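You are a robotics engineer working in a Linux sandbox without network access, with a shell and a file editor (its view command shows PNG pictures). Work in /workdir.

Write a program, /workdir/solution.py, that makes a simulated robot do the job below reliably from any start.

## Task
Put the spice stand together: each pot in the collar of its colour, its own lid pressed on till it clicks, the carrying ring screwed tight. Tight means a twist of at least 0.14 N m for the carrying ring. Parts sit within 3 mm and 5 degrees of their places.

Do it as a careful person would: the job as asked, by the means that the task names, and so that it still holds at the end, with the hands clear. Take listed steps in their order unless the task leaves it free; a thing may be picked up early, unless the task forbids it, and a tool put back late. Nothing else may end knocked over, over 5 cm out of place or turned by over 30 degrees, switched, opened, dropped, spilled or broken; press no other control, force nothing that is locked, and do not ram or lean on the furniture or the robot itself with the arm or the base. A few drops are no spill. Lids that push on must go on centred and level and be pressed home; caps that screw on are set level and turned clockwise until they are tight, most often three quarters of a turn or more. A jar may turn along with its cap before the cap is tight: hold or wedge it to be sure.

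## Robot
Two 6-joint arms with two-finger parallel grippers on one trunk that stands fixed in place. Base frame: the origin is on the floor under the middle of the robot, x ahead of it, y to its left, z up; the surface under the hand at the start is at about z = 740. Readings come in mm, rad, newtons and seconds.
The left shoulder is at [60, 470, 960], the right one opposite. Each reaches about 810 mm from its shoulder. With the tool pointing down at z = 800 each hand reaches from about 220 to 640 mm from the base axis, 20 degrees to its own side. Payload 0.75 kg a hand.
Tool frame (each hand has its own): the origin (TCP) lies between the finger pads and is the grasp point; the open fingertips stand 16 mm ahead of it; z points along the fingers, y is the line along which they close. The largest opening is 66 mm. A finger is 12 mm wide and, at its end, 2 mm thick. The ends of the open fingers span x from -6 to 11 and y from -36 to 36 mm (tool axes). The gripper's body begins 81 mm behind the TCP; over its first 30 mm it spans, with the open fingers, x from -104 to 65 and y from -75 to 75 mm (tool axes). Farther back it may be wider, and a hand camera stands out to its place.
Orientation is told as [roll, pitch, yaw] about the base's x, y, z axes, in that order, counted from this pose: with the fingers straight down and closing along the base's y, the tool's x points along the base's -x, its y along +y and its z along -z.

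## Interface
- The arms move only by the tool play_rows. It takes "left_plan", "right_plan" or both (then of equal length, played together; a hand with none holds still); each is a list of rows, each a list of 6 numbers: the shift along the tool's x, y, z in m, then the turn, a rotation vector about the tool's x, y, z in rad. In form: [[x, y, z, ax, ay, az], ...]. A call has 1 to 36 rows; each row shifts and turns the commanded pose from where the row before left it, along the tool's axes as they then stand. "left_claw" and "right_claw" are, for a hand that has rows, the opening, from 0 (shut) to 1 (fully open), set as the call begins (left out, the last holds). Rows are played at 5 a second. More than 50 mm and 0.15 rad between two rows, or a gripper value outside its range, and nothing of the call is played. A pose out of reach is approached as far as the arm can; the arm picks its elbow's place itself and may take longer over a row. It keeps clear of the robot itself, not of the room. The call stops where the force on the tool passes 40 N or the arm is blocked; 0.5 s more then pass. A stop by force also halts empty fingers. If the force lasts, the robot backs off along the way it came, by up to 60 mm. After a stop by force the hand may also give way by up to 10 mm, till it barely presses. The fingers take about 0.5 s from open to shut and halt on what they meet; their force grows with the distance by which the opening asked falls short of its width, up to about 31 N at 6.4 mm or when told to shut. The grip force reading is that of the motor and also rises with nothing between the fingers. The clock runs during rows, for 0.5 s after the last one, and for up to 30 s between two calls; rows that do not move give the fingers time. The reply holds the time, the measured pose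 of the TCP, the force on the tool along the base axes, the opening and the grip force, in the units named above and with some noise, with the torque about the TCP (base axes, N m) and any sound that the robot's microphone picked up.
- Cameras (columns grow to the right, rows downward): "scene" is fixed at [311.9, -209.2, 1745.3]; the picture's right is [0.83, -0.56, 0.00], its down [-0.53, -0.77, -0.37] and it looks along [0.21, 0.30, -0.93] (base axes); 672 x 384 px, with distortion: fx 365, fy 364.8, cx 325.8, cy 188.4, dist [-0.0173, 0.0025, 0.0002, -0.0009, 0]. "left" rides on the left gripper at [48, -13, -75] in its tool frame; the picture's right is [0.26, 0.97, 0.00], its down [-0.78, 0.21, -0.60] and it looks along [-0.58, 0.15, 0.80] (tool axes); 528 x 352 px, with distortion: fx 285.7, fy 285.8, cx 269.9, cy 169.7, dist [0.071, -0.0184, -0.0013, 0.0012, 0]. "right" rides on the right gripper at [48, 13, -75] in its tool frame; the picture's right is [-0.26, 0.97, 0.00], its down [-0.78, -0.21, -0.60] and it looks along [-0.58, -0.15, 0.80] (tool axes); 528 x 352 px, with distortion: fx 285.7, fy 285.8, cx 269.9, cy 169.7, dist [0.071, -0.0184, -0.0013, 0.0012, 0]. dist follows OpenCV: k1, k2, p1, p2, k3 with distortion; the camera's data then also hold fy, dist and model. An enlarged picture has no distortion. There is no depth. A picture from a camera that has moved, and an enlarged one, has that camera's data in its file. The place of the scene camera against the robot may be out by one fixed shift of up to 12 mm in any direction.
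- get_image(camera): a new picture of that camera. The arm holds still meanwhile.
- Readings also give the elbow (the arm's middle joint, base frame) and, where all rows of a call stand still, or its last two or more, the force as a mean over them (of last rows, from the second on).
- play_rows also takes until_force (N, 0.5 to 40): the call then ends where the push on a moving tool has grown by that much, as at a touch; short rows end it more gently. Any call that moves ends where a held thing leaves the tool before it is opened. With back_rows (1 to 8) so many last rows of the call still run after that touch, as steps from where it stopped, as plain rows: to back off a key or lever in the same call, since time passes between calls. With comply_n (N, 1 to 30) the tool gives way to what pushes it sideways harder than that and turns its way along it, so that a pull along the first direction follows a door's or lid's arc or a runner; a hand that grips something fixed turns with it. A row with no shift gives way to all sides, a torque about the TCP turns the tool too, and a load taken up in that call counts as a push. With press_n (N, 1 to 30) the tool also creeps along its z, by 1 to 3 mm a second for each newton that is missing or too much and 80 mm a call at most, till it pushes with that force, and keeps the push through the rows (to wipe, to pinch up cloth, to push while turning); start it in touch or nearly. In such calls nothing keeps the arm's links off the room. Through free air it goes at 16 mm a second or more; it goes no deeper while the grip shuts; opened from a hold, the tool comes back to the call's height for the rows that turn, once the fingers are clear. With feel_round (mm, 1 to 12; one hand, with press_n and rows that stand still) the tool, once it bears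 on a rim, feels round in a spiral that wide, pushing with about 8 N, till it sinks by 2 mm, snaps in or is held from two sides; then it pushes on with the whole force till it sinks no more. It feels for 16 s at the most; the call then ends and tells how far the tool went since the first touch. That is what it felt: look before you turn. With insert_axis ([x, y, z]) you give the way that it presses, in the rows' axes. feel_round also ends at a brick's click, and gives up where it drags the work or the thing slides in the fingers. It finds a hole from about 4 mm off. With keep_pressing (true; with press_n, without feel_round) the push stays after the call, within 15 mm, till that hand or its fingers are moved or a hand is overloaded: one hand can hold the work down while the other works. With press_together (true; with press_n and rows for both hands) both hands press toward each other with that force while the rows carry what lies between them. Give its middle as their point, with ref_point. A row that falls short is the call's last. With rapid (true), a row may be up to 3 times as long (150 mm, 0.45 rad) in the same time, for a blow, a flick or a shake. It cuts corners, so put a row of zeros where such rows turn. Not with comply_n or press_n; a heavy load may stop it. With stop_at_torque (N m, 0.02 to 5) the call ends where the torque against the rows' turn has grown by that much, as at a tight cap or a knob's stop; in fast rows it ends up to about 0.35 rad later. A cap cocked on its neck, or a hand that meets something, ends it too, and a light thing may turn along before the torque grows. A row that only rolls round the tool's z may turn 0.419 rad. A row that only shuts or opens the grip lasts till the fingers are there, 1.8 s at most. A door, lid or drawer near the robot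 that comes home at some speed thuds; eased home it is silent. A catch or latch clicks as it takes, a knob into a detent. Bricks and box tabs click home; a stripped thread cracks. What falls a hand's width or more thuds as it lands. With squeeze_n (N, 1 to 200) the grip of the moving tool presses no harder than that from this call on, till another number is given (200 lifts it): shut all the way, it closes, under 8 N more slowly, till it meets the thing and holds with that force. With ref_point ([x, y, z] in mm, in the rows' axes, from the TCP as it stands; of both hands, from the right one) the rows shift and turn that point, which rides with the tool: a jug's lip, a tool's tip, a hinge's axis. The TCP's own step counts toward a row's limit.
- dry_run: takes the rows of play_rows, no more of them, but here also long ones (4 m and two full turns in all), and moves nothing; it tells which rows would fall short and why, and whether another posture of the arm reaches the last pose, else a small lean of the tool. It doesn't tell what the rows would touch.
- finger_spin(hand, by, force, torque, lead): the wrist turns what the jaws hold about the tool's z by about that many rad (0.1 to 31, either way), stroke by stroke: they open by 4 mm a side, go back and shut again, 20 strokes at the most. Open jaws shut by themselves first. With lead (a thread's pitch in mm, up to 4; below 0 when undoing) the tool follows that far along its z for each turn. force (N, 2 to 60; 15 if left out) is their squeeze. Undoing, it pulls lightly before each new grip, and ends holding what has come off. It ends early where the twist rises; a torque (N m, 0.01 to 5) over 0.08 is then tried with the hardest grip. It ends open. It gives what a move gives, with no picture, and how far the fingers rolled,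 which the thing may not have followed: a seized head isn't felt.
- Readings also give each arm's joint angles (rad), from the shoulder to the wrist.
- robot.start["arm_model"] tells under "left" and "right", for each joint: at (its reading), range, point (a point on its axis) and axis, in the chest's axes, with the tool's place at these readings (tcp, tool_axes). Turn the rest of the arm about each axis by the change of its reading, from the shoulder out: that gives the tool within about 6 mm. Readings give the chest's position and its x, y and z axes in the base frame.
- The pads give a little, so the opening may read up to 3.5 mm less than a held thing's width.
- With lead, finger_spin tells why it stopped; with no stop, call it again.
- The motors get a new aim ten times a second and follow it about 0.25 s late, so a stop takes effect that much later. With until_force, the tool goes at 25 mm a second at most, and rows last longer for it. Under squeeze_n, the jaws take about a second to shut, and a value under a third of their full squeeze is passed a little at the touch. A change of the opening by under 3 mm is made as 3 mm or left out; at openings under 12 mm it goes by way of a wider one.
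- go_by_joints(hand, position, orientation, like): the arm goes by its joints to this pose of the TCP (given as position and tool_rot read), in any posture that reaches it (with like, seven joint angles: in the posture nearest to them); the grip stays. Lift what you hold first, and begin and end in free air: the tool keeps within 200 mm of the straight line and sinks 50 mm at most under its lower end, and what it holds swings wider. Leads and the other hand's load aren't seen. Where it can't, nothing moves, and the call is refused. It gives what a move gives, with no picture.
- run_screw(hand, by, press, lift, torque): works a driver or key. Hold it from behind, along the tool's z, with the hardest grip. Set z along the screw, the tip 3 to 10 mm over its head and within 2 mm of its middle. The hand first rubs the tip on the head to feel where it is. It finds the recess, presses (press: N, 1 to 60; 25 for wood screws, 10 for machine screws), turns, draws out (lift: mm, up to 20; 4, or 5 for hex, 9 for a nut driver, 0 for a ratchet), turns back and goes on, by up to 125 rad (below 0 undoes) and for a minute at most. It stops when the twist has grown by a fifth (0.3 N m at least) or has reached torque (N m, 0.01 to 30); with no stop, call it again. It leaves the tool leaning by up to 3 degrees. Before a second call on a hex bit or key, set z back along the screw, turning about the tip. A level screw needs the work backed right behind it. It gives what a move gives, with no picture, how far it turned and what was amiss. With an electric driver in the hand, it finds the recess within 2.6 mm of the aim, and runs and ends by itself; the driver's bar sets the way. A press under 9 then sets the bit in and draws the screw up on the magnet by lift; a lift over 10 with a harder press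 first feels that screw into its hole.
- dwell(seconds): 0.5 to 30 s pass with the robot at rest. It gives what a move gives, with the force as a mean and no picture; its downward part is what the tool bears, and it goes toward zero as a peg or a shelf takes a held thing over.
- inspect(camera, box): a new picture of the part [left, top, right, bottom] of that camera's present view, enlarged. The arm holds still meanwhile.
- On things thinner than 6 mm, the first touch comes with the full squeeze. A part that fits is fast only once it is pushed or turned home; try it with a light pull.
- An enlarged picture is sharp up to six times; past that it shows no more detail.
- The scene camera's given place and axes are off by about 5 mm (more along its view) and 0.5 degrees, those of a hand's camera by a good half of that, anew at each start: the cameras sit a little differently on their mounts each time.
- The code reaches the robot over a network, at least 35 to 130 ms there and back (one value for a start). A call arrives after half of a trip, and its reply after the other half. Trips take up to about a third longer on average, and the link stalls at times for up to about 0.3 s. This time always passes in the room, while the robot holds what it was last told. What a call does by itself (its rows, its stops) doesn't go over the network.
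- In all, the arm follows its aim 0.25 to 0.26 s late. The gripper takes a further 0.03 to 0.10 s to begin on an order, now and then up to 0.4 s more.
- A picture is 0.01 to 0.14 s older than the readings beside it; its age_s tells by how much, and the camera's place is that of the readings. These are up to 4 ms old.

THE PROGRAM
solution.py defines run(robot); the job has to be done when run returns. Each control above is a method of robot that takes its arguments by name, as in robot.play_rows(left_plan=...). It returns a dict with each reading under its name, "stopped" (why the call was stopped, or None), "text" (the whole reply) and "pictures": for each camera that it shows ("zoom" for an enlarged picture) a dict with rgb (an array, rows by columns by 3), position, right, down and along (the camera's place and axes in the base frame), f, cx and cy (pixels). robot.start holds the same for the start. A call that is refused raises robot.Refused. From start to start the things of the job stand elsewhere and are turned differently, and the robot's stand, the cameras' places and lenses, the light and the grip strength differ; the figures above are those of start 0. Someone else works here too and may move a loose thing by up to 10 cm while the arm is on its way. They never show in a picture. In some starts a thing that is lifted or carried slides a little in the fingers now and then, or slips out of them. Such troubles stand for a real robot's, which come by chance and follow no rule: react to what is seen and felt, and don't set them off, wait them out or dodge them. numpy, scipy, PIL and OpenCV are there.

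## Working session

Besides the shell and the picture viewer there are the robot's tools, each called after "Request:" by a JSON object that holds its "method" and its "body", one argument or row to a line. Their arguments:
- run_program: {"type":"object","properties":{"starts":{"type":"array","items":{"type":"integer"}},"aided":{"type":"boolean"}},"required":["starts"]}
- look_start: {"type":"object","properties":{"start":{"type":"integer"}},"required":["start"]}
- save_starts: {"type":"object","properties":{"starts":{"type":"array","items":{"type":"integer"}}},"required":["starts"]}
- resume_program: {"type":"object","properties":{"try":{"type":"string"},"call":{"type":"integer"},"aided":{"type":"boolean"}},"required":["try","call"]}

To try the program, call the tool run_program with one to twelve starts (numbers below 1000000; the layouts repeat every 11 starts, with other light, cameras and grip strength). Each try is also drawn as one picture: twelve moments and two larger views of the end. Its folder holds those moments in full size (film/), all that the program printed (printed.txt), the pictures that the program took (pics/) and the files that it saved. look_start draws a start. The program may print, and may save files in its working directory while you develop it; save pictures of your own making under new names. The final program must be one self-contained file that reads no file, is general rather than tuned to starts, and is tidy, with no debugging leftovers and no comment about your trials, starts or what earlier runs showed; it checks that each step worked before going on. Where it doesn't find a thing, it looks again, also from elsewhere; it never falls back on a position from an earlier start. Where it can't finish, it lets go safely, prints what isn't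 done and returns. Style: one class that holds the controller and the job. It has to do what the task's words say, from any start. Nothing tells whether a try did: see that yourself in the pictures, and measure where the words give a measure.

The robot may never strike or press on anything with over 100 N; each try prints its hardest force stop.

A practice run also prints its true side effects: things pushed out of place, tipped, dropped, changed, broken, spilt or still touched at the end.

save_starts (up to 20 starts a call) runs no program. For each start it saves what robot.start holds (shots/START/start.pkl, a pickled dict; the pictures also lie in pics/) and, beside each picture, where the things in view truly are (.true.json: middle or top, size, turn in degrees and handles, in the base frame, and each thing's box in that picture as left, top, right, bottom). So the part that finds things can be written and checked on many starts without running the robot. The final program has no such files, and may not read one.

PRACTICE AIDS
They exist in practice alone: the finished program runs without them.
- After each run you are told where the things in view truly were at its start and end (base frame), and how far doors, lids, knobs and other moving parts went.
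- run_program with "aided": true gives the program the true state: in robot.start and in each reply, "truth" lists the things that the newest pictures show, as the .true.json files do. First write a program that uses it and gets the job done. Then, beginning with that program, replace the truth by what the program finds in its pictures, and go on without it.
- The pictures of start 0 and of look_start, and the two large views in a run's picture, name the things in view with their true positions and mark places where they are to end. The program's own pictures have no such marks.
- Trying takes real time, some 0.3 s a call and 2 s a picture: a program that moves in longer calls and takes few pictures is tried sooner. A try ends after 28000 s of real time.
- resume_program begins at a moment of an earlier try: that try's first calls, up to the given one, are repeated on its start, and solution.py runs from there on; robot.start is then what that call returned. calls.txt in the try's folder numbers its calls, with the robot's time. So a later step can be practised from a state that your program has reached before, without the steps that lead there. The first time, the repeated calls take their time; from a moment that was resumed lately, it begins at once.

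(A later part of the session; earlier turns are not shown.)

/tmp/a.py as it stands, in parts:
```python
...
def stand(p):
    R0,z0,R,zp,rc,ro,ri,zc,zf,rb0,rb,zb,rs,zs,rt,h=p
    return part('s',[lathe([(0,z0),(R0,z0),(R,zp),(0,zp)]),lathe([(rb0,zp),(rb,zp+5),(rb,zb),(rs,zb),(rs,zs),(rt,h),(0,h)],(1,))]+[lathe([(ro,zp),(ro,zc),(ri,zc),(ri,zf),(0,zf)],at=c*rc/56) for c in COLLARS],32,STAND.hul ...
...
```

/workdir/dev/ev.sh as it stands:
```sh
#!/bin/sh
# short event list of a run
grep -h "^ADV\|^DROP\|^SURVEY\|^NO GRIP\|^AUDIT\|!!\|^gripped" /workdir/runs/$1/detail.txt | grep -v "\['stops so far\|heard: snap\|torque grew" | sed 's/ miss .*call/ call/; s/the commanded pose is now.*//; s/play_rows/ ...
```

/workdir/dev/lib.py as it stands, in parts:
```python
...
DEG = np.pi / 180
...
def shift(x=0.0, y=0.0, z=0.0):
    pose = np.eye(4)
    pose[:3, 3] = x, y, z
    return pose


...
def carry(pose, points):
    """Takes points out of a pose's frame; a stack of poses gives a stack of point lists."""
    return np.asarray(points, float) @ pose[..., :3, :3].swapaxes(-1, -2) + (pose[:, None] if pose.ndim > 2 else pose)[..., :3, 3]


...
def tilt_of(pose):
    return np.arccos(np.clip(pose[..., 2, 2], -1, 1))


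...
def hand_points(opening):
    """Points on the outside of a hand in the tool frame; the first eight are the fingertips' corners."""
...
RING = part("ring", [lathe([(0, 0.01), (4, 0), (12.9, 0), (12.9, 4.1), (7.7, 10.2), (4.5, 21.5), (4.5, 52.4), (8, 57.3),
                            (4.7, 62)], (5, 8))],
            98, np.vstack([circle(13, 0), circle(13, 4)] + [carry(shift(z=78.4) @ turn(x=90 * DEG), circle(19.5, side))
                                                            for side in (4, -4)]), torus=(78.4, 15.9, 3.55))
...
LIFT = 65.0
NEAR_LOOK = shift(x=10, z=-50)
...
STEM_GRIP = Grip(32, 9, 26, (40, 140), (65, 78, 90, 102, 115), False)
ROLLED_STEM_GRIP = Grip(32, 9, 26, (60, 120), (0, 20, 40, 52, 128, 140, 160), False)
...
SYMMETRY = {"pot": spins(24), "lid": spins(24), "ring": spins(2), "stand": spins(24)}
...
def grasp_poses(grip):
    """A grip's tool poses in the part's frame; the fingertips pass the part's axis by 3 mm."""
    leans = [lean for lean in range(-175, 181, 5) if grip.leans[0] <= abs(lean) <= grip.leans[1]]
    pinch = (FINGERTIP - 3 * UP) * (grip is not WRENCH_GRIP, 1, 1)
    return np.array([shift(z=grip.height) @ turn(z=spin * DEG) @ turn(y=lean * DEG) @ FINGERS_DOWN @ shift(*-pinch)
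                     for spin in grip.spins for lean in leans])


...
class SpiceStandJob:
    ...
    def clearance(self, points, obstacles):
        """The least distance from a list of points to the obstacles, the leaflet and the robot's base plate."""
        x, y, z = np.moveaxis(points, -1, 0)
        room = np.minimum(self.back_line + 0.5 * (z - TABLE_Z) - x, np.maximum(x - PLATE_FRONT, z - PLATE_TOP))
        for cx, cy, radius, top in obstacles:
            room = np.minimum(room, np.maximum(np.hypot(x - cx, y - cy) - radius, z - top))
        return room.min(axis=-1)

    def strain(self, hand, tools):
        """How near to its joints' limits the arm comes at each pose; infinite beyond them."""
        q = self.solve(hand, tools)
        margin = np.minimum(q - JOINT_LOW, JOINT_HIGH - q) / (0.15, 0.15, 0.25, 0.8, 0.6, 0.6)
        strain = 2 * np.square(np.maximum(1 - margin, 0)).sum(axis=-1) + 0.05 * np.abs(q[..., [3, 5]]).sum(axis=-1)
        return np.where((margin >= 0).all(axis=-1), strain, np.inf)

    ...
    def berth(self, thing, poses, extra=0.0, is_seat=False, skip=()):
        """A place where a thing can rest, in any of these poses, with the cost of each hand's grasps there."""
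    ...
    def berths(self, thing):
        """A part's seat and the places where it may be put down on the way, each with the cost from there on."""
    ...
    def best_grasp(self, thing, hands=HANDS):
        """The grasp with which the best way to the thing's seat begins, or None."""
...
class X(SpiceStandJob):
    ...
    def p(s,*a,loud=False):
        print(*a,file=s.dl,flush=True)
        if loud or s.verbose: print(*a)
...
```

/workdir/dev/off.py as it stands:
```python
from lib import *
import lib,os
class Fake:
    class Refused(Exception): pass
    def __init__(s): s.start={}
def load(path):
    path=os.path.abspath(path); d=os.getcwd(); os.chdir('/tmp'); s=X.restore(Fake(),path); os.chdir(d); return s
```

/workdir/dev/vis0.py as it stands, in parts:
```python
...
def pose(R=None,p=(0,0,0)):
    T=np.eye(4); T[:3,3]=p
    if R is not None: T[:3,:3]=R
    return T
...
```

```bash
cd /workdir/dev; cat > t1.py <<'E'
from off import *
s=load('../runs/036_start14/state602.pkl')
th=s.parts[-1]
print(th.pose[:3],carry(th.pose,th.pivot), s.back_line, s.stand.pose[:3,3])
print('lowest',carry(th.pose,RING.hull)[:,2].min())
b=s.berth(th,th.pose@SYMMETRY['ring'])
for k,c in b.costs.items(): print(k[0],k[1],np.isfinite(c).sum(),c.min())
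for grip in (STEM_GRIP,ROLLED_STEM_GRIP):
  tools=((th.pose@SYMMETRY['ring'])[:,None]@grasp_poses(grip)).reshape(-1,4,4)
  ok=(tools[:,2,2]<-np.cos(53*DEG))&(np.abs(tools[:,2,1])<.5)
  h='right'; idx=np.where(ok)[0]; t=tools[ok]
  st=np.array([s.strain(h,w) for w in (t,t@NEAR_LOOK,shift(z=LIFT)@t)]); print(ok.sum(),np.isfinite(st).sum(axis=1))
  for i in np.where(np.isfinite(st).all(axis=0))[0][:12]:
    P=carry(t[i],hand_points(26)); print(idx[i],round(180-tilt_of(t[i])/DEG),s.clearance(P,b.obstacles).round(),P[24:,2].min().round(),P[:8,2].min().round(1),b.floor.round(1))
for bb in s.berths(th)[:16]: print(bb.is_seat,bb.poses[0][:3,3],round(bb.onward,1),[(k[0][0],k[1].height,round(float(c.min()),1)) for k,c in bb.costs.items()])
print(s.best_grasp(th))
E
python3 t1.py; grep "^SURVEY\|^    \[" ../runs/036_start14/detail.txt | tail -6
```

```text
[[  -0.8    0.2   -0.6  714.4]
 [  -0.6    0.1    0.8 -260.9]
 [   0.2    1.     0.1  753.1]] [ 684.3 -222.5  757.4] 733.4231409424281 [495.6 106.2 750. ]
lowest 740.4061607945914
left Grip(height=32, width=9, opening=26, leans=(40, 140), spins=(65, 78, 90, 102, 115), fits=False) 0 inf
left Grip(height=32, width=9, opening=26, leans=(60, 120), spins=(0, 20, 40, 52, 128, 140, 160), fits=False) 0 inf
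left Grip(height=77, width=40, opening=62, leans=(0, 0), spins=(90,), fits=True) 0 inf
left Grip(height=77, width=40, opening=62, leans=(5, 60), spins=(90,), fits=False) 0 inf
right Grip(height=32, width=9, opening=26, leans=(40, 140), spins=(65, 78, 90, 102, 115), fits=False) 0 inf
right Grip(height=32, width=9, opening=26, leans=(60, 120), spins=(0, 20, 40, 52, 128, 140, 160), fits=False) 14 3.5949582327944656
right Grip(height=77, width=40, opening=62, leans=(0, 0), spins=(90,), fits=True) 0 inf
right Grip(height=77, width=40, opening=62, leans=(5, 60), spins=(90,), fits=False) 0 inf
158 [0 6 0]
26 [14 18 15]
91 35 35.0 761.0 744.7 740.4
92 32 34.0 763.0 744.9 740.4
93 30 34.0 764.0 745.2 740.4
94 28 34.0 765.0 745.6 740.4
95 27 34.0 766.0 745.9 740.4
96 26 33.0 767.0 746.2 740.4
97 27 24.0 766.0 745.8 740.4
266 27 33.0 766.0 745.8 740.4
267 26 33.0 767.0 746.2 740.4
268 27 34.0 766.0 745.9 740.4
269 28 34.0 765.0 745.5 740.4
270 30 34.0 763.0 745.2 740.4
True [495.6 106.2 772. ] 0.0 [('l', 77, 1.4), ('r', 77, inf)]
False [353.2   0.  740. ] 7.8 [('l', 32, 3.0), ('l', 32, inf), ('l', 77, 0.4), ('l', 77, 0.5), ('r', 32, 2.7), ('r', 32, inf), ('r', 77, 0.4), ('r', 77, 0.4)]
False [353.2  48.8 753.3] 27.9 [('l', 32, 0.4), ('l', 32, inf), ('l', 77, inf), ('l', 77, inf), ('r', 32, 0.5), ('r', 32, inf), ('r', 77, inf), ('r', 77, 3.1)]
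False [314.   42.2 753.3] 27.6 [('l', 32, 0.4), ('l', 32, inf), ('l', 77, inf), ('l', 77, inf), ('r', 32, 0.4), ('r', 32, inf), ('r', 77, inf), ('r', 77, 2.6)]
False [285.3  24.4 753.3] 28.6 [('l', 32, 0.4), ('l', 32, inf), ('l', 77, inf), ('l', 77, inf), ('r', 32, 0.5), ('r', 32, inf), ('r', 77, inf), ('r', 77, 2.6)]
False [274.8   0.  753.3] 37.4 [('l', 32, 0.4), ('l', 32, inf), ('l', 77, inf), ('l', 77, inf), ('r', 32, 0.4), ('r', 32, inf), ('r', 77, inf), ('r', 77, inf)]
False [285.3 -24.4 753.3] 30.5 [('l', 32, 0.5), ('l', 32, inf), ('l', 77, inf), ('l', 77, inf), ('r', 32, 0.4), ('r', 32, inf), ('r', 77, inf), ('r', 77, inf)]
False [314.  -42.2 753.3] 30.4 [('l', 32, 0.4), ('l', 32, inf), ('l', 77, inf), ('l', 77, 7.2), ('r', 32, 0.4), ('r', 32, inf), ('r', 77, inf), ('r', 77, inf)]
False [353.2 -48.8 753.3] 29.4 [('l', 32, 0.5), ('l', 32, inf), ('l', 77, inf), ('l', 77, 3.7), ('r', 32, 0.4), ('r', 32, inf), ('r', 77, inf), ('r', 77, inf)]
False [361.4 -42.2 753.3] 35.3 [('l', 32, 0.5), ('l', 32, inf), ('l', 77, inf), ('l', 77, inf), ('r', 32, 0.4), ('r', 32, inf), ('r', 77, inf), ('r', 77, inf)]
False [366.2 -24.4 753.3] 35.8 [('l', 32, 0.4), ('l', 32, inf), ('l', 77, inf), ('l', 77, inf), ('r', 32, 0.5), ('r', 32, inf), ('r', 77, inf), ('r', 77, inf)]
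False [371.4  -0.  753.3] 37.5 [('l', 32, 0.4), ('l', 32, inf), ('l', 77, inf), ('l', 77, inf), ('r', 32, 0.4), ('r', 32, inf), ('r', 77, inf), ('r', 77, inf)]
False [366.2  24.4 753.3] 36.1 [('l', 32, 0.4), ('l', 32, inf), ('l', 77, inf), ('l', 77, inf), ('r', 32, 0.4), ('r', 32, inf), ('r', 77, inf), ('r', 77, inf)]
False [361.4  42.2 753.3] 35.1 [('l', 32, 0.4), ('l', 32, inf), ('l', 77, inf), ('l', 77, inf), ('r', 32, 0.5), ('r', 32, inf), ('r', 77, inf), ('r', 77, inf)]
False [353.2 110.  740. ] 7.9 [('l', 32, 2.7), ('l', 32, inf), ('l', 77, 0.5), ('l', 77, 0.4), ('r', 32, 2.7), ('r', 32, inf), ('r', 77, inf), ('r', 77, 1.4)]
False [353.2 158.8 753.3] 28.1 [('l', 32, 0.4), ('l', 32, inf), ('l', 77, inf), ('l', 77, inf), ('r', 32, 1.7), ('r', 32, inf), ('r', 77, inf), ('r', 77, 2.9)]
None
SURVEY #627 new: [] lost: []
    []
SURVEY #640 new: [] lost: []
    []
SURVEY #653 new: [] lost: []
    []
```

View /workdir/shots/3/pics/000_scene.png

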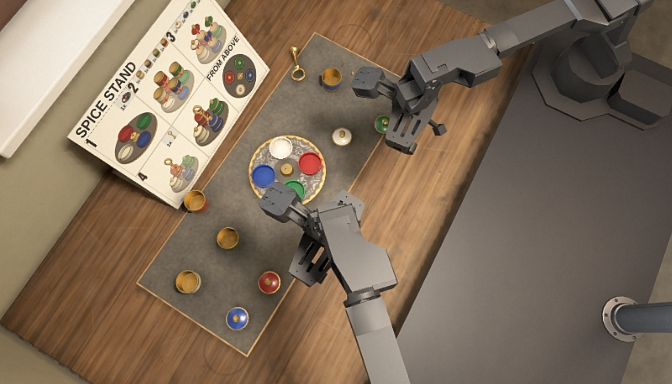

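```bash
cd /workdir/runs; for d in 030_* 031_* 032_* 033_* 034_* 035_* 036_*; do if [ -f $d/detail.txt ]; then grep -H "!!" $d/detail.txt | grep -v "snap\|torque\|stops so far" | cut -c1-200; fi; done | sed 's/detail.txt://' | head -70
```

```text
031_start10/   !! 128 play_rows 189.5 ['stopped in row 8 (left hand): the held thing left the tool; the commanded pose is now the measured one']
031_start10/   !! 240 play_rows 338.3 ['stopped in row 6 (left hand): the held thing left the tool; the commanded pose is now the measured one']
033_start4/   !! 465 play_rows 680.8 ["right hand out of reach, approached as far as the arm can: row 19 (row 19: the arm would meet the robot's body"]
035_start3/   !! 395 play_rows 573.7 ['stopped in row 10 (left hand): the held thing left the tool; the commanded pose is now the measured one']
035_start8/   !! 298 play_rows 443.7 ['stopped in row 5 (right hand): the held thing left the tool; the commanded pose is now the measured one']
035_start9/   !! 159 play_rows 252.0 ['stopped in row 7 (left hand): the held thing left the tool; the commanded pose is now the measured one']
036_start0/   !! 358 play_rows 524.1 ['heard: thud']
036_start10/   !! 419 play_rows 654.8 ['stopped in row 6 (left hand): the held thing left the tool; the commanded pose is now the measured one']
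036_start13/   !! 368 play_rows 538.3 ['heard: thud']
036_start13/   !! 724 play_rows 962.0 ['heard: thud']
036_start14/   !! 206 play_rows 332.1 ['stopped in row 7 (left hand): the held thing left the tool; the commanded pose is now the measured one']
036_start2/   !! 378 play_rows 534.7 ['heard: thud']
036_start20/   !! 209 play_rows 573.3 ['stopped in row 6 (left hand): the held thing left the tool; the commanded pose is now the measured one']
036_start3/   !! 291 play_rows 417.2 ['stopped in row 6 (left hand): the held thing left the tool; the commanded pose is now the measured one']
```

```bash
cd /workdir/runs; for p in 031_start10:128 031_start10:240 035_start3:395 035_start8:298 035_start9:159 036_start10:419 036_start14:206 036_start20:209 036_start3:291; do d=${p%:*}; n=${p#*:}; echo "== $d"; grep -B2 "^$n " $d/joints.txt | sed 's/aim.* p / p /' | cut -c1-140; grep -A14 "!! $n " $d/detail.txt | grep "^    \[\|ADV" | cut -c1-150; done; grep -h "force" 036_start{2,3,12}/detail.txt | head
```

```text
== 031_start10
126 185.3 l edge_over<settle<grip<grip<take<advance<  p [677.  132.  780.8] F [-0.1 -0.2  1.8] M [-2.  5.  5.] w 66.0
127 187.1 l wait<grip<grip<take<advance<advance<asse  p [677.  131.9 780.7] F [-3.5  3.2  2.3] M [-10. -18.  -7.] w 47.1
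128 189.5 l glide<lift<advance<advance<assemble  p [678.3 132.  848.5] F [ 2.  -1.5  0.4] M [11. 10.  7.] w 0.0
ADV red pot FAILED  #113 190
    [('p', [686.0, 132.0, 766.0], 0), ('p', [641.0, 295.0, 768.0], 0), ('p', [541.0, 462.0, 768.0], 0), ('l', [472.0, 295.0, 764.0], 0), ('l', [487.0,
== 031_start10
235 332.3 l glide<lift<advance<advance<assemble  p [674.8 135.6 842.1] F [-0.2  0.1 -5.3] M [-10. -14.   3.] w 46.5
237 335.6 l travel<enter<advance<advance<assemble  p [562.  179.2 853.7] F [14.7 -5.4 -4.5] M [  7. -14.  13.] w 46.5
240 338.3 l glide<enter<advance<advance<assemble  p [563.3 180.5 820.8] F [-6.1  1.8  0. ] M [-7. -5.  5.] w 0.0
ADV red pot FAILED  #225 338
    [('l', [473.0, 294.0, 764.0], 0), ('l', [487.0, -50.0, 764.0], 0), ('l', [423.0, 401.0, 764.0], 0), ('l', [444.0, -219.0, 764.0], 0), ('r', [656.0
    [('l', [473.0, 294.0, 764.0], 0), ('l', [487.0, -50.0, 764.0], 0), ('l', [423.0, 401.0, 764.0], 0), ('l', [444.0, -219.0, 764.0], 0), ('r', [656.0
    [('l', [473.0, 294.0, 764.0], 0), ('l', [487.0, -50.0, 764.0], 0), ('l', [423.0, 401.0, 764.0], 0), ('l', [444.0, -219.0, 764.0], 0), ('r', [656.0
== 035_start3
392 568.8 l wait<grip<grip<take<advance<advance<asse  p [351.1   0.7 776. ] F [-1.9  2.3  0.7] M [-13. -13.   1.] w 13.6
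393 570.5 l glide<lift<advance<advance<assemble<fini  p [350.7   0.8 839.8] F [-0.5  1.4 -5.1] M [-13. -15.   0.] w 13.6
395 573.7 l travel<enter<advance<advance<assemble<fi  p [465.3 148.4 894.2] F [ 6.5 -4.7  2.2] M [17. 10. -1.] w 0.0
ADV green lid FAILED  #379 574
    [('l', [463.0, 149.0, 793.0], 0)]
== 035_start8
296 439.8 r glide<settle<grip<grip<take<advance<adva  p [ 450.1 -230.8  782.4] F [2.7 0.5 2.5] M [-7. 18. 11.] w 35.7
297 441.6 r wait<grip<grip<take<advance<advance<asse  p [ 449.8 -230.5  782.1] F [ 2.1 -1.1  5.5] M [-10.  13.  10.] w 13.9
298 443.7 r glide<lift<advance<advance<assemble<fini  p [ 450.6 -231.2  829.5] F [-2.7 -1.5 -1.1] M [  6. -12.  -9.] w 0.0
ADV green lid FAILED  #288 444
    [('l', [441.0, -218.0, 760.0], 0)]
== 035_start9
157 247.6 l edge_over<settle<grip<grip<take<advance<  p [618.9 279.7 785.3] F [-4.7  2.4  1.9] M [-3. 10. -4.] w 66.1
158 249.3 l wait<grip<grip<take<advance<advance<asse  p [618.8 279.2 785.2] F [-5.8  2.3  3.8] M [15. -1. -1.] w 47.0
159 252.0 l glide<lift<advance<advance<assemble<fini  p [619.  278.7 850.3] F [-13.3   4.7  -0.8] M [ -4. -16.   3.] w 0.0
ADV green pot FAILED  #148 252
    [('p', [628.0, 280.0, 768.0], 0)]
== 036_start10
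417 650.7 l glide<settle<grip<grip<take<advance<adva  p [428.1 400.4 782.6] F [ 0.4 -0.2  2.9] M [ 1. 13.  0.] w 35.6
418 652.5 l wait<grip<grip<take<advance<advance<asse  p [428.  400.7 782.4] F [-1.6 -0.5  4.8] M [-14. -18.   0.] w 13.9
419 654.8 l glide<lift<advance<advance<assemble<fini  p [428.2 401.4 847.6] F [ 1.5 -0.5  0.6] M [ 4. 16.  2.] w 0.0
ADV red lid FAILED  #404 655
    [('l', [424.0, 402.0, 764.0], 0)]
== 036_start14
204 327.9 l edge_over<settle<grip<grip<take<advance<  p [692.7 207.8 779.6] F [-14.1   5.4   1.6] M [-11. -13.   6.] w 65.5
205 329.7 l wait<grip<grip<take<advance<advance<asse  p [693.2 207.4 779.8] F [-14.5   4.7   2.4] M [-12. -16.   3.] w 47.2
206 332.1 l glide<lift<advance<advance<assemble<fini  p [692.3 207.2 838.4] F [-4.1  1.5 -0.9] M [-7. -6.  2.] w 0.0
ADV red pot FAILED  #195 332
    [('p', [697.0, 201.0, 775.0], 0)]
== 036_start20
206 568.7 l wait<grip<grip<take<advance<advance<asse  p [569.  357.9 783.4] F [0.3 0.6 5.4] M [-6.  7. -1.] w 46.9
207 570.7 l glide<lift<advance<advance<assemble<fini  p [569.4 357.8 847.5] F [ 0.8 -0.1 -5.1] M [ -2. -16.   3.] w 46.9
209 573.3 l travel<enter<advance<advance<assemble<fi  p [535.  210.2 854.6] F [-2.2  1.1 -0.5] M [-8. -6. -1.] w 0.0
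ADV white pot FAILED  #196 578
== 036_start3
289 413.2 l glide<settle<grip<grip<take<advance<adva  p [509.6 177.3 798.1] F [ 2.5 -0.4  2.6] M [15. 16. -6.] w 66.0
290 415.0 l wait<grip<grip<take<advance<advance<asse  p [509.5 177.3 797.9] F [-6.6  4.8  5.3] M [  7. -21.   7.] w 47.1
291 417.2 l glide<lift<advance<advance<assemble<fini  p [508.7 176.8 859.5] F [ 6.8 -4.   1.9] M [ 3. 17. -8.] w 0.0
ADV green pot FAILED  #282 417
   !! 738 play_rows 1104.0 ['stops so far: 1, the hardest at 40 N', 'stopped in row 3 (left hand): the force on the tool passed its limit at 40 N (the readings are from after the ']
   !! 1449 play_rows 2330.5 ['stops so far: 2, the hardest at 41 N', 'stopped in row 2 (left hand): the force on the tool passed its limit at 41 N (the readings are from after the ']
   !! 1452 play_rows 2335.4 ['stops so far: 3, the hardest at 41 N', 'stopped in row 2 (left hand): the force on the tool passed its limit at 40 N (the readings are from after the ']
   !! 1453 play_rows 2340.1 ['stops so far: 4, the hardest at 41 N', 'stopped in row 21 (left hand): the force on the tool passed its limit at 40 N (the readings are from after the']
   !! 412 play_rows 563.7 ['stops so far: 1, the hardest at 41 N', 'stopped in row 3 (left hand): the force on the tool passed its limit at 41 N (the readings are from after the ']
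   !! 547 play_rows 708.6 ['stops so far: 2, the hardest at 41 N', 'stopped in row 3 (left hand): the force on the tool passed its limit at 40 N (the readings are from after the ']
   !! 594 play_rows 760.2 ['stops so far: 3, the hardest at 41 N', 'stopped in row 3 (left hand): the force on the tool passed its limit at 40 N (the readings are from after the ']
   !! 215 play_rows 297.1 ['stops so far: 1, the hardest at 55 N', 'stopped in row 1 (right hand): the force on the tool passed its limit at 55 N (the readings are from after the']
```

```bash
cd /workdir/runs; dev=../dev; $dev/ev.sh 036_start3 | sed -n '20,75p' | cut -c1-120; grep -h "^collars" -A9 036_start3/detail.txt | head -11
```

```text
ADV green pot FAILED  #240 381
SURVEY #280 new: ['pot'] lost: []
gripped green pot left cost 3.8 tilt 19 w 47.1 call 290
   !! 291  417.2 ['stopped in row 6 (left hand): the held thing left the tool; 
ADV green pot FAILED  #282 417
AUDIT True 300
SURVEY #315 new: ['pot'] lost: []
gripped green pot left cost 4.0 tilt 19 w 47.2 call 326
ADV green pot ok seated #317 472
gripped red pot left cost 6.7 tilt 34 w 46.9 call 353
ADV red pot ok seated #343 524
gripped blue lid left cost 0.9 tilt 10 w 13.8 call 390
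DROP blue lid #401 rel [43.1 33.2 58.1] tilt 12
ADV blue lid FAILED  #381 575
SURVEY #437 new: [] lost: []
gripped blue lid left cost 1.2 tilt 9 w 13.9 call 447
ADV blue lid FAILED  #437 617
AUDIT True 471
SURVEY #486 new: [] lost: []
gripped blue lid left cost 1.1 tilt 10 w 13.9 call 497
ADV blue lid FAILED  #486 672
SURVEY #528 new: [] lost: []
gripped blue lid left cost 1.1 tilt 5 w 13.9 call 538
ADV blue lid FAILED  #528 719
SURVEY #571 new: [] lost: []
gripped blue lid left cost 1.1 tilt 10 w 13.9 call 585
ADV blue lid FAILED  #571 771
SURVEY #618 new: [] lost: []
gripped blue lid left cost 1.1 tilt 10 w 13.9 call 629
ADV blue lid FAILED  #618 819
SURVEY #660 new: [] lost: []
gripped red lid left cost 0.8 tilt 5 w 13.9 call 670
DROP red lid #678 rel [-6.  18.5 27. ] tilt 118
ADV red lid FAILED  #660 851
SURVEY #708 new: [] lost: ['red lid']
gripped red lid right cost 3.3 tilt 30 w 13.5 call 716
DROP red lid #724 rel [-6.1 18.6 27. ] tilt 118
ADV red lid FAILED  #708 977
SURVEY #756 new: ['lid', 'lid'] lost: []
gripped red lid left cost 3.7 tilt 10 w 13.8 call 771
ADV red lid FAILED  #763 1159
AUDIT True 809
SURVEY #835 new: [] lost: ['white lid']
gripped red lid left cost 1.0 tilt 0 w 13.9 call 845
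ADV red lid FAILED  #835 1295
SURVEY #888 new: [] lost: ['white lid']
gripped red lid left cost 1.0 tilt 0 w 13.9 call 897
ADV red lid FAILED  #888 1416
SURVEY #936 new: [] lost: ['white lid']
gripped red lid left cost 1.1 tilt 0 w 13.9 call 949
ADV red lid FAILED  #936 1543
SURVEY #991 new: [] lost: ['white lid']
gripped red lid left cost 1.1 tilt 0 w 13.9 call 1000
ADV red lid FAILED  #991 1670
SURVEY #1039 new: ['lid'] lost: []
gripped green lid right cost 7.5 tilt 5 w 13.9 call 1054
collars ['green', 'blue', 'white', 'red'] [[-19.0, 29.0, -10.0], [-25.0, -7.0, 32.0], [5.0, 2.0, -7.0], [58.0, -24.0, -34.0]]
    white pot True [618.3 363.4 766.6] tilt 0 [[ 14.   3. -17.]] [2.7]
    red pot True [703.4 203.6 767.4] tilt 0 [[ 48. -18. -31.]] [4.2]
    blue pot True [ 582.9 -219.   769.7] tilt 0 [[-10.  -5.  17.]] [2.9]
    green pot True [591.4 241.3 767.5] tilt 0 [[ -6.  20. -15.]] [2.3]
    blue lid True [488.5 379.5 762.8] tilt 0 [[-21.  -7.  28.]] [21.9]
    red lid True [466.9 280.5 763.5] tilt 0 [[ 65. -24. -40.]] [21.6]
    white lid True [ 489.7 -103.8  765.3] tilt 0 [[  9.   2. -12.]] [21.3]
    green lid True [ 414.9 -182.   764.8] tilt 0 [[-24.  36. -11.]] [21.8]
    ring True [ 685.4 -221.7  757.6] tilt 85 [] []
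--
```

```bash
cd /workdir/runs; awk '/^DROP blue lid #401/,/ADV blue lid FAILED  #486/' 036_start3/detail.txt | grep -v "cand\|^    \[" | cut -c1-130 | head -90; grep -n "^4[01][0-9] " 036_start3/joints.txt | sed 's/aim.* p / p /' | cut -c1-150
```

```text
DROP blue lid #401 rel [43.1 33.2 58.1] tilt 12
   t93 #402 l <look stand 0.87 e261 [-0.3 -0.3 -0.1] tilt 0.5
   t94 #403 l _held<check_hold blue lid 0.88 e111 [ 0.4 -1.3 -4.6] tilt 11.8
   hover [ 0.5 -0.2  2.7] F [11.4 -7.8 13.5] Mz 0.04 w 14.1  405
   down [ 0.5 -0.2  2.7] F [11.4 -7.8 13.5] Mz 0.04 w 14.1  405
   press [ 0.5 -0.2  2.7] F [11.4 -7.8 13.5] Mz 0.04 w 14.1  405
   press [ 0.6 -0.2  2.6] F [-4.4  3.3 12. ] Mz 0.0 w 14.1  406
   press [ 0.6 -0.   2.6] F [-4.4  2.1 15.4] Mz -0.01 w 14.1  407
   press [-1.3  0.8 -3. ] F [10.3 -7.7 17.2] Mz -0.02 w 14.7  408
   press [-1.3  1.2 -3.8] F [-9.5  6.4 18.2] Mz -0.02 w 14.7  409
   press [-1.4  1.  -3.8] F [-11.7   8.5  22.7] Mz -0.05 w 14.7  410
   press [-1.1  1.  -3.8] F [-11.8   6.8  26.4] Mz -0.03 w 14.6  411
   !! 412 play_rows 563.7 ['stops so far: 1, the hardest at 41 N', 'stopped in row 3 (left hand): the force on the tool passed its
   press [-0.9  1.1 -4.5] F [10.4 -6.7  4.9] Mz 0.0 w 13.9  412
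   !! 413 play_rows 564.9 ['stops so far: 1, the hardest at 41 N']
   press [ 0.2  0.1 -3.4] F [ 4.  -3.2  0.8] Mz -0.02 w 13.9  413
   !! 414 play_rows 566.0 ['stops so far: 1, the hardest at 41 N']
   press [-0.6  0.3 -4.4] F [-10.9   7.3   4.7] Mz 0.0 w 13.9  414
   !! 415 play_rows 567.2 ['stops so far: 1, the hardest at 41 N']
   press [-0.3  0.1 -5.1] F [-8.9  7.4  8.9] Mz 0.0 w 13.9  415
   !! 416 play_rows 568.3 ['stops so far: 1, the hardest at 41 N']
   press [-0.3  0.  -5.7] F [ 6.  -4.6 19.1] Mz 0.03 w 13.9  416
   !! 417 play_rows 569.5 ['stops so far: 1, the hardest at 41 N']
   press [-0.1 -1.1 -6.6] F [ 5.3 -5.  19.4] Mz 0.01 w 14.1  417
   !! 418 play_rows 570.6 ['stops so far: 1, the hardest at 41 N']
   press [ 0.1 -1.  -6.6] F [-5.2  3.6 19.8] Mz -0.01 w 14.1  418
   !! 419 play_rows 571.8 ['stops so far: 1, the hardest at 41 N']
   !! 420 go_by_joints 572.6 ['stops so far: 1, the hardest at 41 N']
   !! 421 play_rows 574.1 ['heard: snap', 'stops so far: 1, the hardest at 41 N']
   !! 422 play_rows 574.9 ['stops so far: 1, the hardest at 41 N']
ADV blue lid FAILED  #381 575
   !! 423 play_rows 575.6 ['stops so far: 1, the hardest at 41 N']
checkpoint 423
   !! 424 play_rows 582.0 ['stops so far: 1, the hardest at 41 N']
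   t95 #425 s <locate stand 0.77 e1476 [ 0.5  0.6 -0.6] tilt 0.2
SURVEY #437 new: [] lost: []
   !! 438 play_rows 585.7 ['stops so far: 1, the hardest at 41 N']
   !! 439 play_rows 588.7 ['stops so far: 1, the hardest at 41 N']
   t96 #440 l <locate blue lid 0.83 e39 [-1.6  2.2  8. ] tilt 0.2
   !! 441 play_rows 590.4 ['stops so far: 1, the hardest at 41 N']
   !! 442 play_rows 594.6 ['stops so far: 1, the hardest at 41 N']
   t97 #443 l <grip blue lid 0.89 e130 [-0.3  0.3  0.9] tilt 0.2
   !! 444 play_rows 597.7 ['stops so far: 1, the hardest at 41 N']
   !! 445 play_rows 599.2 ['stops so far: 1, the hardest at 41 N']
   !! 446 play_rows 600.2 ['stops so far: 1, the hardest at 41 N']
   !! 447 play_rows 601.9 ['stops so far: 1, the hardest at 41 N']
gripped blue lid left cost 1.2 tilt 9 w 13.9 miss [-0.2  0.9 -0.9] [-0.4  0.4  0.1] F [-3.8  1.3  3.8] call 447
   press [-3.4  1.8  1.1] F [-3.8  1.3  3.8] Mz 0.02 w 13.9  447
   !! 448 play_rows 602.9 ['stops so far: 1, the hardest at 41 N']
   press [-2.7  0.9  0.8] F [-12.2   8.1   3.2] Mz -0.01 w 13.9  448
   !! 449 play_rows 604.0 ['stops so far: 1, the hardest at 41 N']
   press [-1.7  0.7  0.7] F [-5.2  1.3  9.6] Mz 0.04 w 13.9  449
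   !! 450 play_rows 605.2 ['stops so far: 1, the hardest at 41 N']
   press [-1.1  0.4  0.6] F [-3.6  0.6 15. ] Mz 0.03 w 13.9  450
   !! 451 play_rows 606.3 ['stops so far: 1, the hardest at 41 N']
   press [-1.1  0.6 -2.2] F [-12.4   6.3  15.9] Mz 0.0 w 13.9  451
   !! 452 play_rows 607.5 ['stops so far: 1, the hardest at 41 N']
   press [-0.9  0.6 -2.2] F [-12.1   6.8  18.4] Mz -0.08 w 13.9  452
   !! 453 play_rows 608.6 ['stops so far: 1, the hardest at 41 N']
   press [-0.9  0.6 -2.2] F [-6.3  3.1 25.1] Mz -0.04 w 13.9  453
   !! 454 play_rows 609.8 ['stops so far: 1, the hardest at 41 N']
   press [-0.9  0.6 -2.3] F [-12.5   7.7  24.4] Mz -0.07 w 13.9  454
   !! 455 play_rows 610.9 ['stops so far: 1, the hardest at 41 N']
   press [-0.9  0.6 -2.4] F [-11.6   6.7  30.2] Mz 0.0 w 13.9  455
   !! 456 play_rows 612.0 ['stops so far: 1, the hardest at 41 N']
   press [-0.6  0.7 -2.5] F [-0.2 -1.7 38.6] Mz -0.02 w 13.9  456
   !! 457 go_by_joints 612.9 ['stops so far: 1, the hardest at 41 N']
   !! 458 play_rows 614.5 ['stops so far: 1, the hardest at 41 N']
   !! 459 play_rows 615.8 ['stops so far: 1, the hardest at 41 N']
   !! 460 play_rows 617.0 ['stops so far: 1, the hardest at 41 N']
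ADV blue lid FAILED  #437 617
   !! 461 play_rows 617.9 ['stops so far: 1, the hardest at 41 N']
   !! 462 play_rows 622.3 ['stops so far: 1, the hardest at 41 N']
   t98 #463 l <locate stand 0.77 e1000 [ 0.  -0.8 -0.6] tilt 0.3
   t99 #464 l <confirm stand 0.75 e871 [0.1 0.  0.1] tilt 0.3
   t100 #465 l <confirm green pot 0.95 e135 [0.9 0.1 0.4] tilt 0.3
   seat pot [0.4 0.3 0.5] 0.0 [0. 0. 0.] F [ 9.2 -7.5 -1.8] Mz -0.05 w 65.9  465
   t101 #466 l <confirm stand 0.81 e996 [-0.1  0.   0. ] tilt 0.2
   t102 #467 l <confirm blue pot 0.76 e100 [ 0.8 -0.   0.9] tilt 0.7
   seat pot [0.8 0.2 0.5] 0.1 [0. 0. 0.] F [ 9.2 -7.5 -1.8] Mz -0.05 w 65.9  467
   t103 #468 l <confirm stand 0.81 e954 [-0.   0.   0.1] tilt 0.2
   t104 #469 l <confirm red pot 0.78 e137 [ 0.5 -0.2  0.6] tilt 0.7
   seat pot [ 0.5 -0.1  0.5] 0.1 [0. 0. 0.] F [ 9.2 -7.5 -1.8] Mz -0.05 w 65.9  469
   t105 #470 l <confirm stand 0.81 e917 [-0.1  0.   0.1] tilt 0.1
   t106 #471 l <confirm white pot 0.83 e190 [-0.3  0.2  0.4] tilt 0.4
   seat pot [-0.3  0.2  0.4] 0.1 [0. 0. 0.] F [ 9.2 -7.5 -1.8] Mz -0.05 w 65.9  471
AUDIT True 471
   !! 472 play_rows 625.2 ['stops so far: 1, the hardest at 41 N']
checkpoint 472
   !! 473 play_rows 628.1 ['stops so far: 1, the hardest at 41 N']
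240:400 552.5 l anchor<glide<enter<advance<advance<assem  p [539.5 142.2 829.9] F [-11.3   7.5   3. ] M [-20. -10.  -5.] w 14.2
241:404 554.7 l glide<settle<enter<advance<advance<assem  p [542.1 140.8 831. ] F [-6.2  3.1  6.2] M [-19. -33.  -1.] w 14.2
242:405 555.6 l edge_over<settle<enter<advance<advance<a  p [541.3 141.4 829.7] F [11.4 -7.8 13.5] M [11.  8.  4.] w 14.1
243:406 556.8 l press<press_on<advance<advance<assemble<  p [541.1 141.6 829.6] F [-4.4  3.3 12. ] M [ -9. -38.   0.] w 14.1
244:407 557.9 l press<press_on<advance<advance<assemble<  p [541.1 141.6 829.7] F [-4.4  2.1 15.4] M [-20. -35.  -1.] w 14.1
245:408 559.0 l press<press_on<advance<advance<assemble<  p [539.4 142.4 824. ] F [10.3 -7.7 17.2] M [ 4. -8. -2.] w 14.7
246:409 560.2 l press<press_on<advance<advance<assemble<  p [539.6 142.5 823.2] F [-9.5  6.4 18.2] M [-19. -61.  -2.] w 14.7
247:410 561.3 l press<press_on<advance<advance<assemble<  p [539.7 142.4 823.2] F [-11.7   8.5  22.7] M [-18. -57.  -5.] w 14.7
248:411 562.5 l press<press_on<advance<advance<assemble<  p [540.  142.3 823.2] F [-11.8   6.8  26.4] M [-15. -60.  -3.] w 14.6
249:412 563.7 l press<press_on<advance<advance<assemble<  p [540.  142.4 822.5] F [10.4 -6.7  4.9] M [ 3. 15.  0.] w 13.9
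250:413 564.9 l press<press_on<advance<advance<assemble<  p [541.  141.5 823.7] F [ 4.  -3.2  0.8] M [11. 15. -2.] w 13.9
251:414 566.0 l press<press_on<advance<advance<assemble<  p [540.4 141.6 822.6] F [-10.9   7.3   4.7] M [-17. -13.   0.] w 13.9
252:415 567.2 l press<press_on<advance<advance<assemble<  p [540.8 141.3 821.9] F [-8.9  7.4  8.9] M [-13. -27.   0.] w 13.9
253:416 568.3 l press<press_on<advance<advance<assemble<  p [540.7 141.3 821.4] F [ 6.  -4.6 19.1] M [5. 8. 3.] w 13.9
254:417 569.5 l press<press_on<advance<advance<assemble<  p [540.8 140.3 820.4] F [ 5.3 -5.  19.4] M [-16.  -3.   1.] w 14.1
255:418 570.6 l press<press_on<advance<advance<assemble<  p [541.  140.4 820.5] F [-5.2  3.6 19.8] M [-28. -36.  -1.] w 14.1
256:419 571.8 l press<press_on<advance<advance<assemble<  p [540.8 140.7 820. ] F [ 7.5 -6.3 26.6] M [-27. -24.  -1.] w 14.2
```

```bash
cd /workdir/dev; python3 - <<'E'
from lib import *
L=pickle.load(open('../runs/036_start3/log.pkl','rb'))
last=None
for i,l in enumerate(L):
    t=l['truth'].get('blue pot lid'); p=l['truth'].get('blue spice pot')
    k=(tuple(t['centre']),t['tilt'],tuple(p['centre']),p['tilt'])
    if k!=last and i>88 and i<135: print(i,l['who'],l['name'],k)
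    last=k
print(t)
E
grep -n "snap" ../runs/036_start3/detail.txt | grep '!!' | cut -c1-100; ls ../runs/036_start3 | grep -v "^t[0-9]\|^state\|^chart"; tail -30 ../runs/036_start3/printed.txt | cut -c1-200 | tail -5
```

```text
90 _held<check_hold blue lid ((484.0, 377.0, 831.0), 0, (540.0, 142.0, 777.0), 0)
91 <look stand ((541.0, 142.0, 868.0), 0, (540.0, 142.0, 777.0), 0)
93 <look stand ((542.0, 141.0, 808.0), 12, (540.0, 141.0, 777.0), 0)
95 <locate stand ((539.0, 143.0, 806.0), 0, (539.0, 143.0, 777.0), 0)
98 <locate stand ((540.0, 142.0, 806.0), 0, (540.0, 142.0, 777.0), 0)
110 <locate stand ((539.0, 143.0, 806.0), 0, (539.0, 143.0, 777.0), 0)
113 <locate stand ((540.0, 143.0, 806.0), 0, (540.0, 143.0, 777.0), 0)
116 <locate stand ((540.0, 142.0, 806.0), 0, (540.0, 142.0, 777.0), 0)
119 <locate stand ((539.0, 143.0, 806.0), 0, (539.0, 143.0, 777.0), 0)
{'name': 'blue pot lid', 'centre': [539.0, 143.0, 806.0], 'size': [49.0, 49.0, 29.0], 'yaw': 90.0, 'tilt': 0, 'foot_top_z': [791.0, 820.0]}
242:   !! 421 play_rows 574.1 ['heard: snap', 'stops so far: 1, the hardest at 41 N']
1018:   !! 1091 play_rows 1848.9 ['heard: snap', 'stops so far: 3, the hardest at 41 N']
calls.txt
detail.txt
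film
film.png
joints.txt
log.pkl
pics
printed.txt
solution.py
SURVEY #1644 new: [] lost: ['white lid']
   !! 1645 play_rows 4436.7 ['stops so far: 3, the hardest at 41 N']
   !! 1646 play_rows 4439.9 ['stops so far: 3, the hardest at 41 N']
   !! 1654 play_rows 4444.9 ['stops so far: 3, the hardest at 41 N']
Not in place: red pot, blue lid, red lid, white lid, ring
```

```bash
cd /workdir/dev; python3 - <<'E'
from lib import *
for r in ('036_start0','036_start20','036_start14','035_start5','036_start3'):
    L=pickle.load(open('../runs/%s/log.pkl'%r,'rb'))
    print(r,[(k[:3],t['centre'][2],t['foot_top_z'],t['tilt']) for k,t in L[-1]['truth'].items() if 'lid' in k or 'red' in k])
L=pickle.load(open('../runs/036_start14/log.pkl','rb'))
last=None
for i,l in enumerate(L):
    t=l['truth'].get('blue pot lid')
    k=(tuple(t['centre']),t['tilt'],t['foot_top_z'])
    if k!=last: print(i,l['who'],l['name'],k)
    last=k
E
awk '/^gripped blue lid left cost 1.0 tilt 5 w 13.7/,/ADV blue lid ok/' ../runs/036_start14/detail.txt | cut -c1-120 | tail -14
```

```text
036_start0 [('red', 777.0, [758.0, 796.0], 0), ('red', 805.0, [790.0, 819.0], 0), ('gre', 805.0, [790.0, 819.0], 0), ('blu', 805.0, [790.0, 819.0], 0), ('whi', 805.0, [790.0, 819.0], 0)]
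036_start20 [('red', 777.0, [758.0, 796.0], 0), ('red', 805.0, [790.0, 819.0], 0), ('gre', 805.0, [790.0, 819.0], 0), ('blu', 805.0, [790.0, 819.0], 0), ('whi', 805.0, [790.0, 819.0], 0)]
036_start14 [('red', 777.0, [758.0, 796.0], 0), ('red', 805.0, [790.0, 819.0], 0), ('gre', 805.0, [790.0, 819.0], 0), ('blu', 805.0, [790.0, 819.0], 0), ('whi', 805.0, [790.0, 819.0], 0)]
035_start5 [('red', 777.0, [758.0, 796.0], 0), ('red', 805.0, [790.0, 819.0], 0), ('gre', 805.0, [790.0, 819.0], 0), ('blu', 805.0, [790.0, 819.0], 0), ('whi', 805.0, [790.0, 819.0], 0)]
036_start3 [('red', 777.0, [758.0, 796.0], 0), ('red', 777.0, [746.0, 808.0], 117), ('gre', 805.0, [790.0, 819.0], 0), ('blu', 806.0, [791.0, 820.0], 0), ('whi', 804.0, [790.0, 819.0], 0)]
0 <find_stand stand ((485.0, 376.0, 764.0), 0, [750.0, 779.0])
104 _held<check_hold blue lid ((484.0, 375.0, 832.0), 0, [817.0, 846.0])
105 <look stand ((533.0, 146.0, 864.0), 1, [849.0, 879.0])
107 <locate stand ((534.0, 144.0, 806.0), 0, [791.0, 820.0])
111 <confirm stand ((533.0, 145.0, 805.0), 0, [790.0, 819.0])
gripped blue lid left cost 1.0 tilt 5 w 13.7 miss [-0.7  1.2 -1.8] [0.4 0.1 0.3] F [-2.3  0.3  3.9] call 520
   press [-0.5  1.3  1.3] F [-2.3  0.3  3.9] Mz -0.08 w 13.7  520
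   press [-0.3  1.1  1.1] F [-1.3 -0.6  8.5] Mz 0.0 w 13.7  521
   press [-0.1  1.   0.9] F [-2.4  1.3 13. ] Mz -0.05 w 13.7  522
   !! 523 play_rows 895.0 ['heard: snap']
   press [-0.4  0.7  0.1] F [-9.1  5.4 16. ] Mz 0.01 w 13.7 snap 523
   t111 #528 l <confirm stand 0.78 e833 [ 0.2 -0.1 -0.3] tilt 0.0
   t112 #529 l <confirm blue lid 0.92 e117 [-0.4  1.1  0.4] tilt 0.1
   seat lid [-0.7  1.2  0.4] 0.0 [0. 0. 0.] F [-10.5   7.2  -1.3] Mz 0.01 w 35.5 snap 529
ADV blue lid ok seated #512 900
```

```bash
cd /workdir/runs; grep -B4 -A2 "^215 " 036_start12/joints.txt | sed 's/aim.* p / p /' | cut -c1-150; grep -B12 "!! 215 " 036_start12/detail.txt | cut -c1-130; echo; grep -B3 "^738 \|^1449 " 036_start2/joints.txt | sed 's/aim.* p / p /' | cut -c1-150;  grep -B12 "!! 1449 " 036_start2/detail.txt | grep -v "stops so" | cut -c1-130
```

```text
211 292.3 r glide<settle<put_down<unload<assemble<fi  p [343.7 104.  788.6] F [ 3.9  8.  24.6] M [12. 26.  0.] w 46.3
212 293.3 r glide<settle<put_down<unload<assemble<fi  p [343.7 104.  788.5] F [ 2.5  4.9 27.2] M [15. 29.  2.] w 46.3
213 294.3 r glide<settle<put_down<unload<assemble<fi  p [343.7 103.9 788.5] F [-1.3  0.6 26.6] M [ 36.  11. -16.] w 46.3
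214 296.1 r glide<put_down<unload<assemble<finish<wo  p [344.1 101.1 771.2] F [-0.2  0.  27.4] M [11.  4.  2.] w 46.6
215 297.1 r wait<let_go<put_down<unload<assemble<fin  p [341.   95.6 755.1] F [0.7 0.6 1.2] M [ -2. -12.  -9.] w 65.4
216 298.5 r glide<let_go<put_down<unload<assemble<fi  p [336.5  76.8 755.8] F [ 5.9 12.8  1.4] M [ 30. -34.   6.] w 65.8
217 299.9 r glide<let_go<put_down<unload<assemble<fi  p [342.8  65.9 772.6] F [ 3.6  6.9 -4.2] M [ 11. -19.   1.] w 65.6
   down [ 1.9  4.6 18. ] F [ 9.6  9.1 12.5] Mz 0.06 w 46.2  181
   down [ 1.5  3.9 17.7] F [11.  12.5 12. ] Mz 0.02 w 46.2  182
   t40 #185 r <look stand 0.72 e187 [ 1.5  2.1 -0.9] tilt 0.7
   t41 #186 r _held<check_hold blue pot 0.46 e36 [ 5.2 -5.4 -3.7] tilt 18.0
   hover [-0.3 -0.2 18.6] F [12.1 18.1  6.3] Mz 0.17 w 46.2  193
   down [ 0.8  0.6 18. ] F [-12.1 -11.   11. ] Mz -0.16 w 46.2  194
   down [ 0.8  0.6 17.9] F [ 3.5  3.9 12.9] Mz 0.04 w 46.2  195
   down [ 0.7  0.5 17.9] F [ 6.4  9.3 12.3] Mz 0.14 w 46.2  196
   down [ 0.8  0.6 17.8] F [ 8.7 10.3 12.6] Mz 0.19 w 46.2  197
   down [ 0.8  0.6 17.9] F [ 9.  12.6 11.5] Mz 0.05 w 46.2  198
ADV blue pot FAILED  #90 277
   t42 #203 r _held<check_hold blue pot 0.32 e16 [ 6.9 -3.9 -3.9] tilt 17.6
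   !! 215 play_rows 297.1 ['stops so far: 1, the hardest at 55 N', 'stopped in row 1 (right hand): the force on the tool passed it

735 1100.1 l press<press_on<advance<advance<assemble<  p [553.6 172.3 822.9] F [ 4.6 -4.9 17. ] M [-8.  7.  3.] w 14.0
736 1101.3 l press<press_on<advance<advance<assemble<  p [553.3 172.9 820.5] F [ 2.6 -3.4 17.2] M [-15.  -1.   1.] w 14.0
737 1102.5 l press<press_on<advance<advance<assemble<  p [553.5 172.7 819.2] F [ 17.7 -11.2  25.9] M [-4. 15.  1.] w 14.0
738 1104.0 l press<press_on<advance<advance<assemble<  p [553.3 172.6 819.5] F [-6.2  3.9  1. ] M [ -9. -20.   3.] w 14.0
--
1446 2327.7 l glide<settle<enter<advance<advance<assem  p [512.2 161.9 804.7] F [  5.7 -19.6  25.6] M [-25.  11.  44.] w 46.8
1447 2328.7 l glide<settle<enter<advance<advance<assem  p [511.9 164.7 804.4] F [ 10.4 -19.2  30.6] M [-31.  47.  11.] w 46.8
1448 2329.6 l glide<settle<enter<advance<advance<assem  p [511.9 165.  804.3] F [  9.  -21.5  31.6] M [-55.  59.  10.] w 46.8
1449 2330.5 l glide<settle<enter<advance<advance<assem  p [511.6 164.6 805.2] F [-3.7  1.6  2.9] M [20.  0.  6.] w 46.8
   t266 #1438 l <look stand 0.67 e322 [-0.9  0.6  0.1] tilt 0.2
   t267 #1439 l _held<check_hold red pot 0.75 e138 [0.1 0.  0.1] tilt 0.2
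   t268 #1441 l <look stand 0.62 e275 [ 0.6 -0.1 -0.1] tilt 0.3
   t269 #1442 l _held<check_hold red pot 0.62 e106 [-0.4  1.2  8.1] tilt 9.7
```

```bash
cd /workdir/runs; python3 - <<'E'
import re,glob,numpy as np,ast
for f in sorted(glob.glob('03[3-6]_*/detail.txt')):
    L=open(f).read().split('\n')
    i=next((k for k,l in enumerate(L) if l.startswith('collars')),None)
    if i is None: continue
    cols=ast.literal_eval(L[i][8:L[i].index(']')+1]); H=np.array(ast.literal_eval(L[i][L[i].index(']')+2:]))
    w=H[cols.index('white')]
    out=[]
    for kind in('pot','lid'):
      for c in('white','blue','green'):
        for l in L[i+1:i+10]:
            m=re.match(r'\s+%s %s True .*\[\[(.*)\]\] \[(.*)\]'%(c,kind),l)
            if m:
                h=np.array(m.group(1).split(),float); p=lambda h:(h-np.maximum(np.roll(h,1),np.roll(h,2))).max()
                out.append('%s%s %2d/%2d'%(c[0],kind[0],p(h),p(h-w)))
    print(f[:11],w,*out)
E
```

```text
033_start0/ [ 5.  2. -7.] wp 11/ 8 bp 24/33 gp 36/32 wl  3/ 0 bl 31/40 gl 42/33
033_start2/ [ 5.  2. -7.] wp 12/ 9 bp 27/36 gp 31/33 wl  1/ 8 bl 41/50 gl 43/34
033_start4/ [ 3.  0. -4.] wp 11/ 8 bp 22/26 gp 32/29 wl  2/ 2 bl 47/51 gl 42/38
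035_start1/ [ 1.  0. -2.] wp  5/ 4 bp 22/24 gp 25/26 wl  1/ 0 bl 43/45 gl 41/39
035_start15 [ 2.  1. -3.] wp  7/ 6 bp 32/36 gp 38/34 wl  0/ 1 bl 44/48 gl 37/33
035_start2/ [ 5.  2. -7.] wp 12/ 9 bp 12/ 9 gp 30/33 wl  1/ 8 bl 40/49 gl 40/31
035_start21 [ 7.  1. -8.] wp 16/10 bp 27/36 gp 33/33 wl  6/ 1 bl 36/45 gl 41/32
035_start3/ [ 5.  2. -7.] wp 11/ 8 bp 20/29 gp 26/26 wl  7/ 4 bl 35/44 gl 46/37
035_start5/ [ 4.  1. -5.] wp 14/11 bp 15/23 gp 21/23 wl  1/ 1 bl 44/50 gl 39/33
035_start6/ [ 3.  2. -5.] wp 10/ 9 bp 25/32 gp 26/24 wl  8/ 7 bl 37/44 gl 46/39
035_start7/ [ 5.  2. -6.] wp 10/ 7 bp 29/37 gp 23/23 wl  3/ 0 bl 40/48 gl 40/32
035_start8/ [ 1.  0. -2.] wp  9/ 8 bp 27/29 gp 26/27 wl  1/ 1 bl 49/51 gl 47/45
035_start9/ [ 2.  1. -3.] wp  9/ 8 bp 26/30 gp 24/23 wl  0/ 1 bl 40/44 gl 39/35
036_start0/ [ 5.  2. -7.] wp 11/ 8 bp 25/34 gp 34/31 wl  3/ 0 bl 30/39 gl 43/34
036_start10 [  8.   2. -10.] wp 11/ 5 bp 24/36 gp 40/32 wl  9/ 3 bl 33/45 gl 46/34
036_start12 [ 4.  1. -5.] wp  7/ 4 bp 23/29 gp 29/28 wl  0/ 3 bl 46/52 gl 35/29
036_start13 [ 3.  1. -4.] wp  8/ 6 bp 29/34 gp 30/28 wl  2/ 7 bl 42/47 gl 39/34
036_start14 [ 3.  1. -4.] wp 10/ 8 bp 24/29 gp 29/31 wl  1/ 1 bl 36/41 gl 45/40
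036_start2/ [ 5.  2. -7.] wp 12/ 9 bp 27/36 gp 32/34 wl  0/ 9 bl 42/51 gl 41/32
036_start20 [ 7.  2. -8.] wp 12/ 7 bp 24/35 gp 29/27 wl  7/ 2 bl 37/47 gl 43/33
036_start3/ [ 5.  2. -7.] wp 11/ 8 bp 22/31 gp 26/26 wl  7/ 4 bl 35/44 gl 47/38
```

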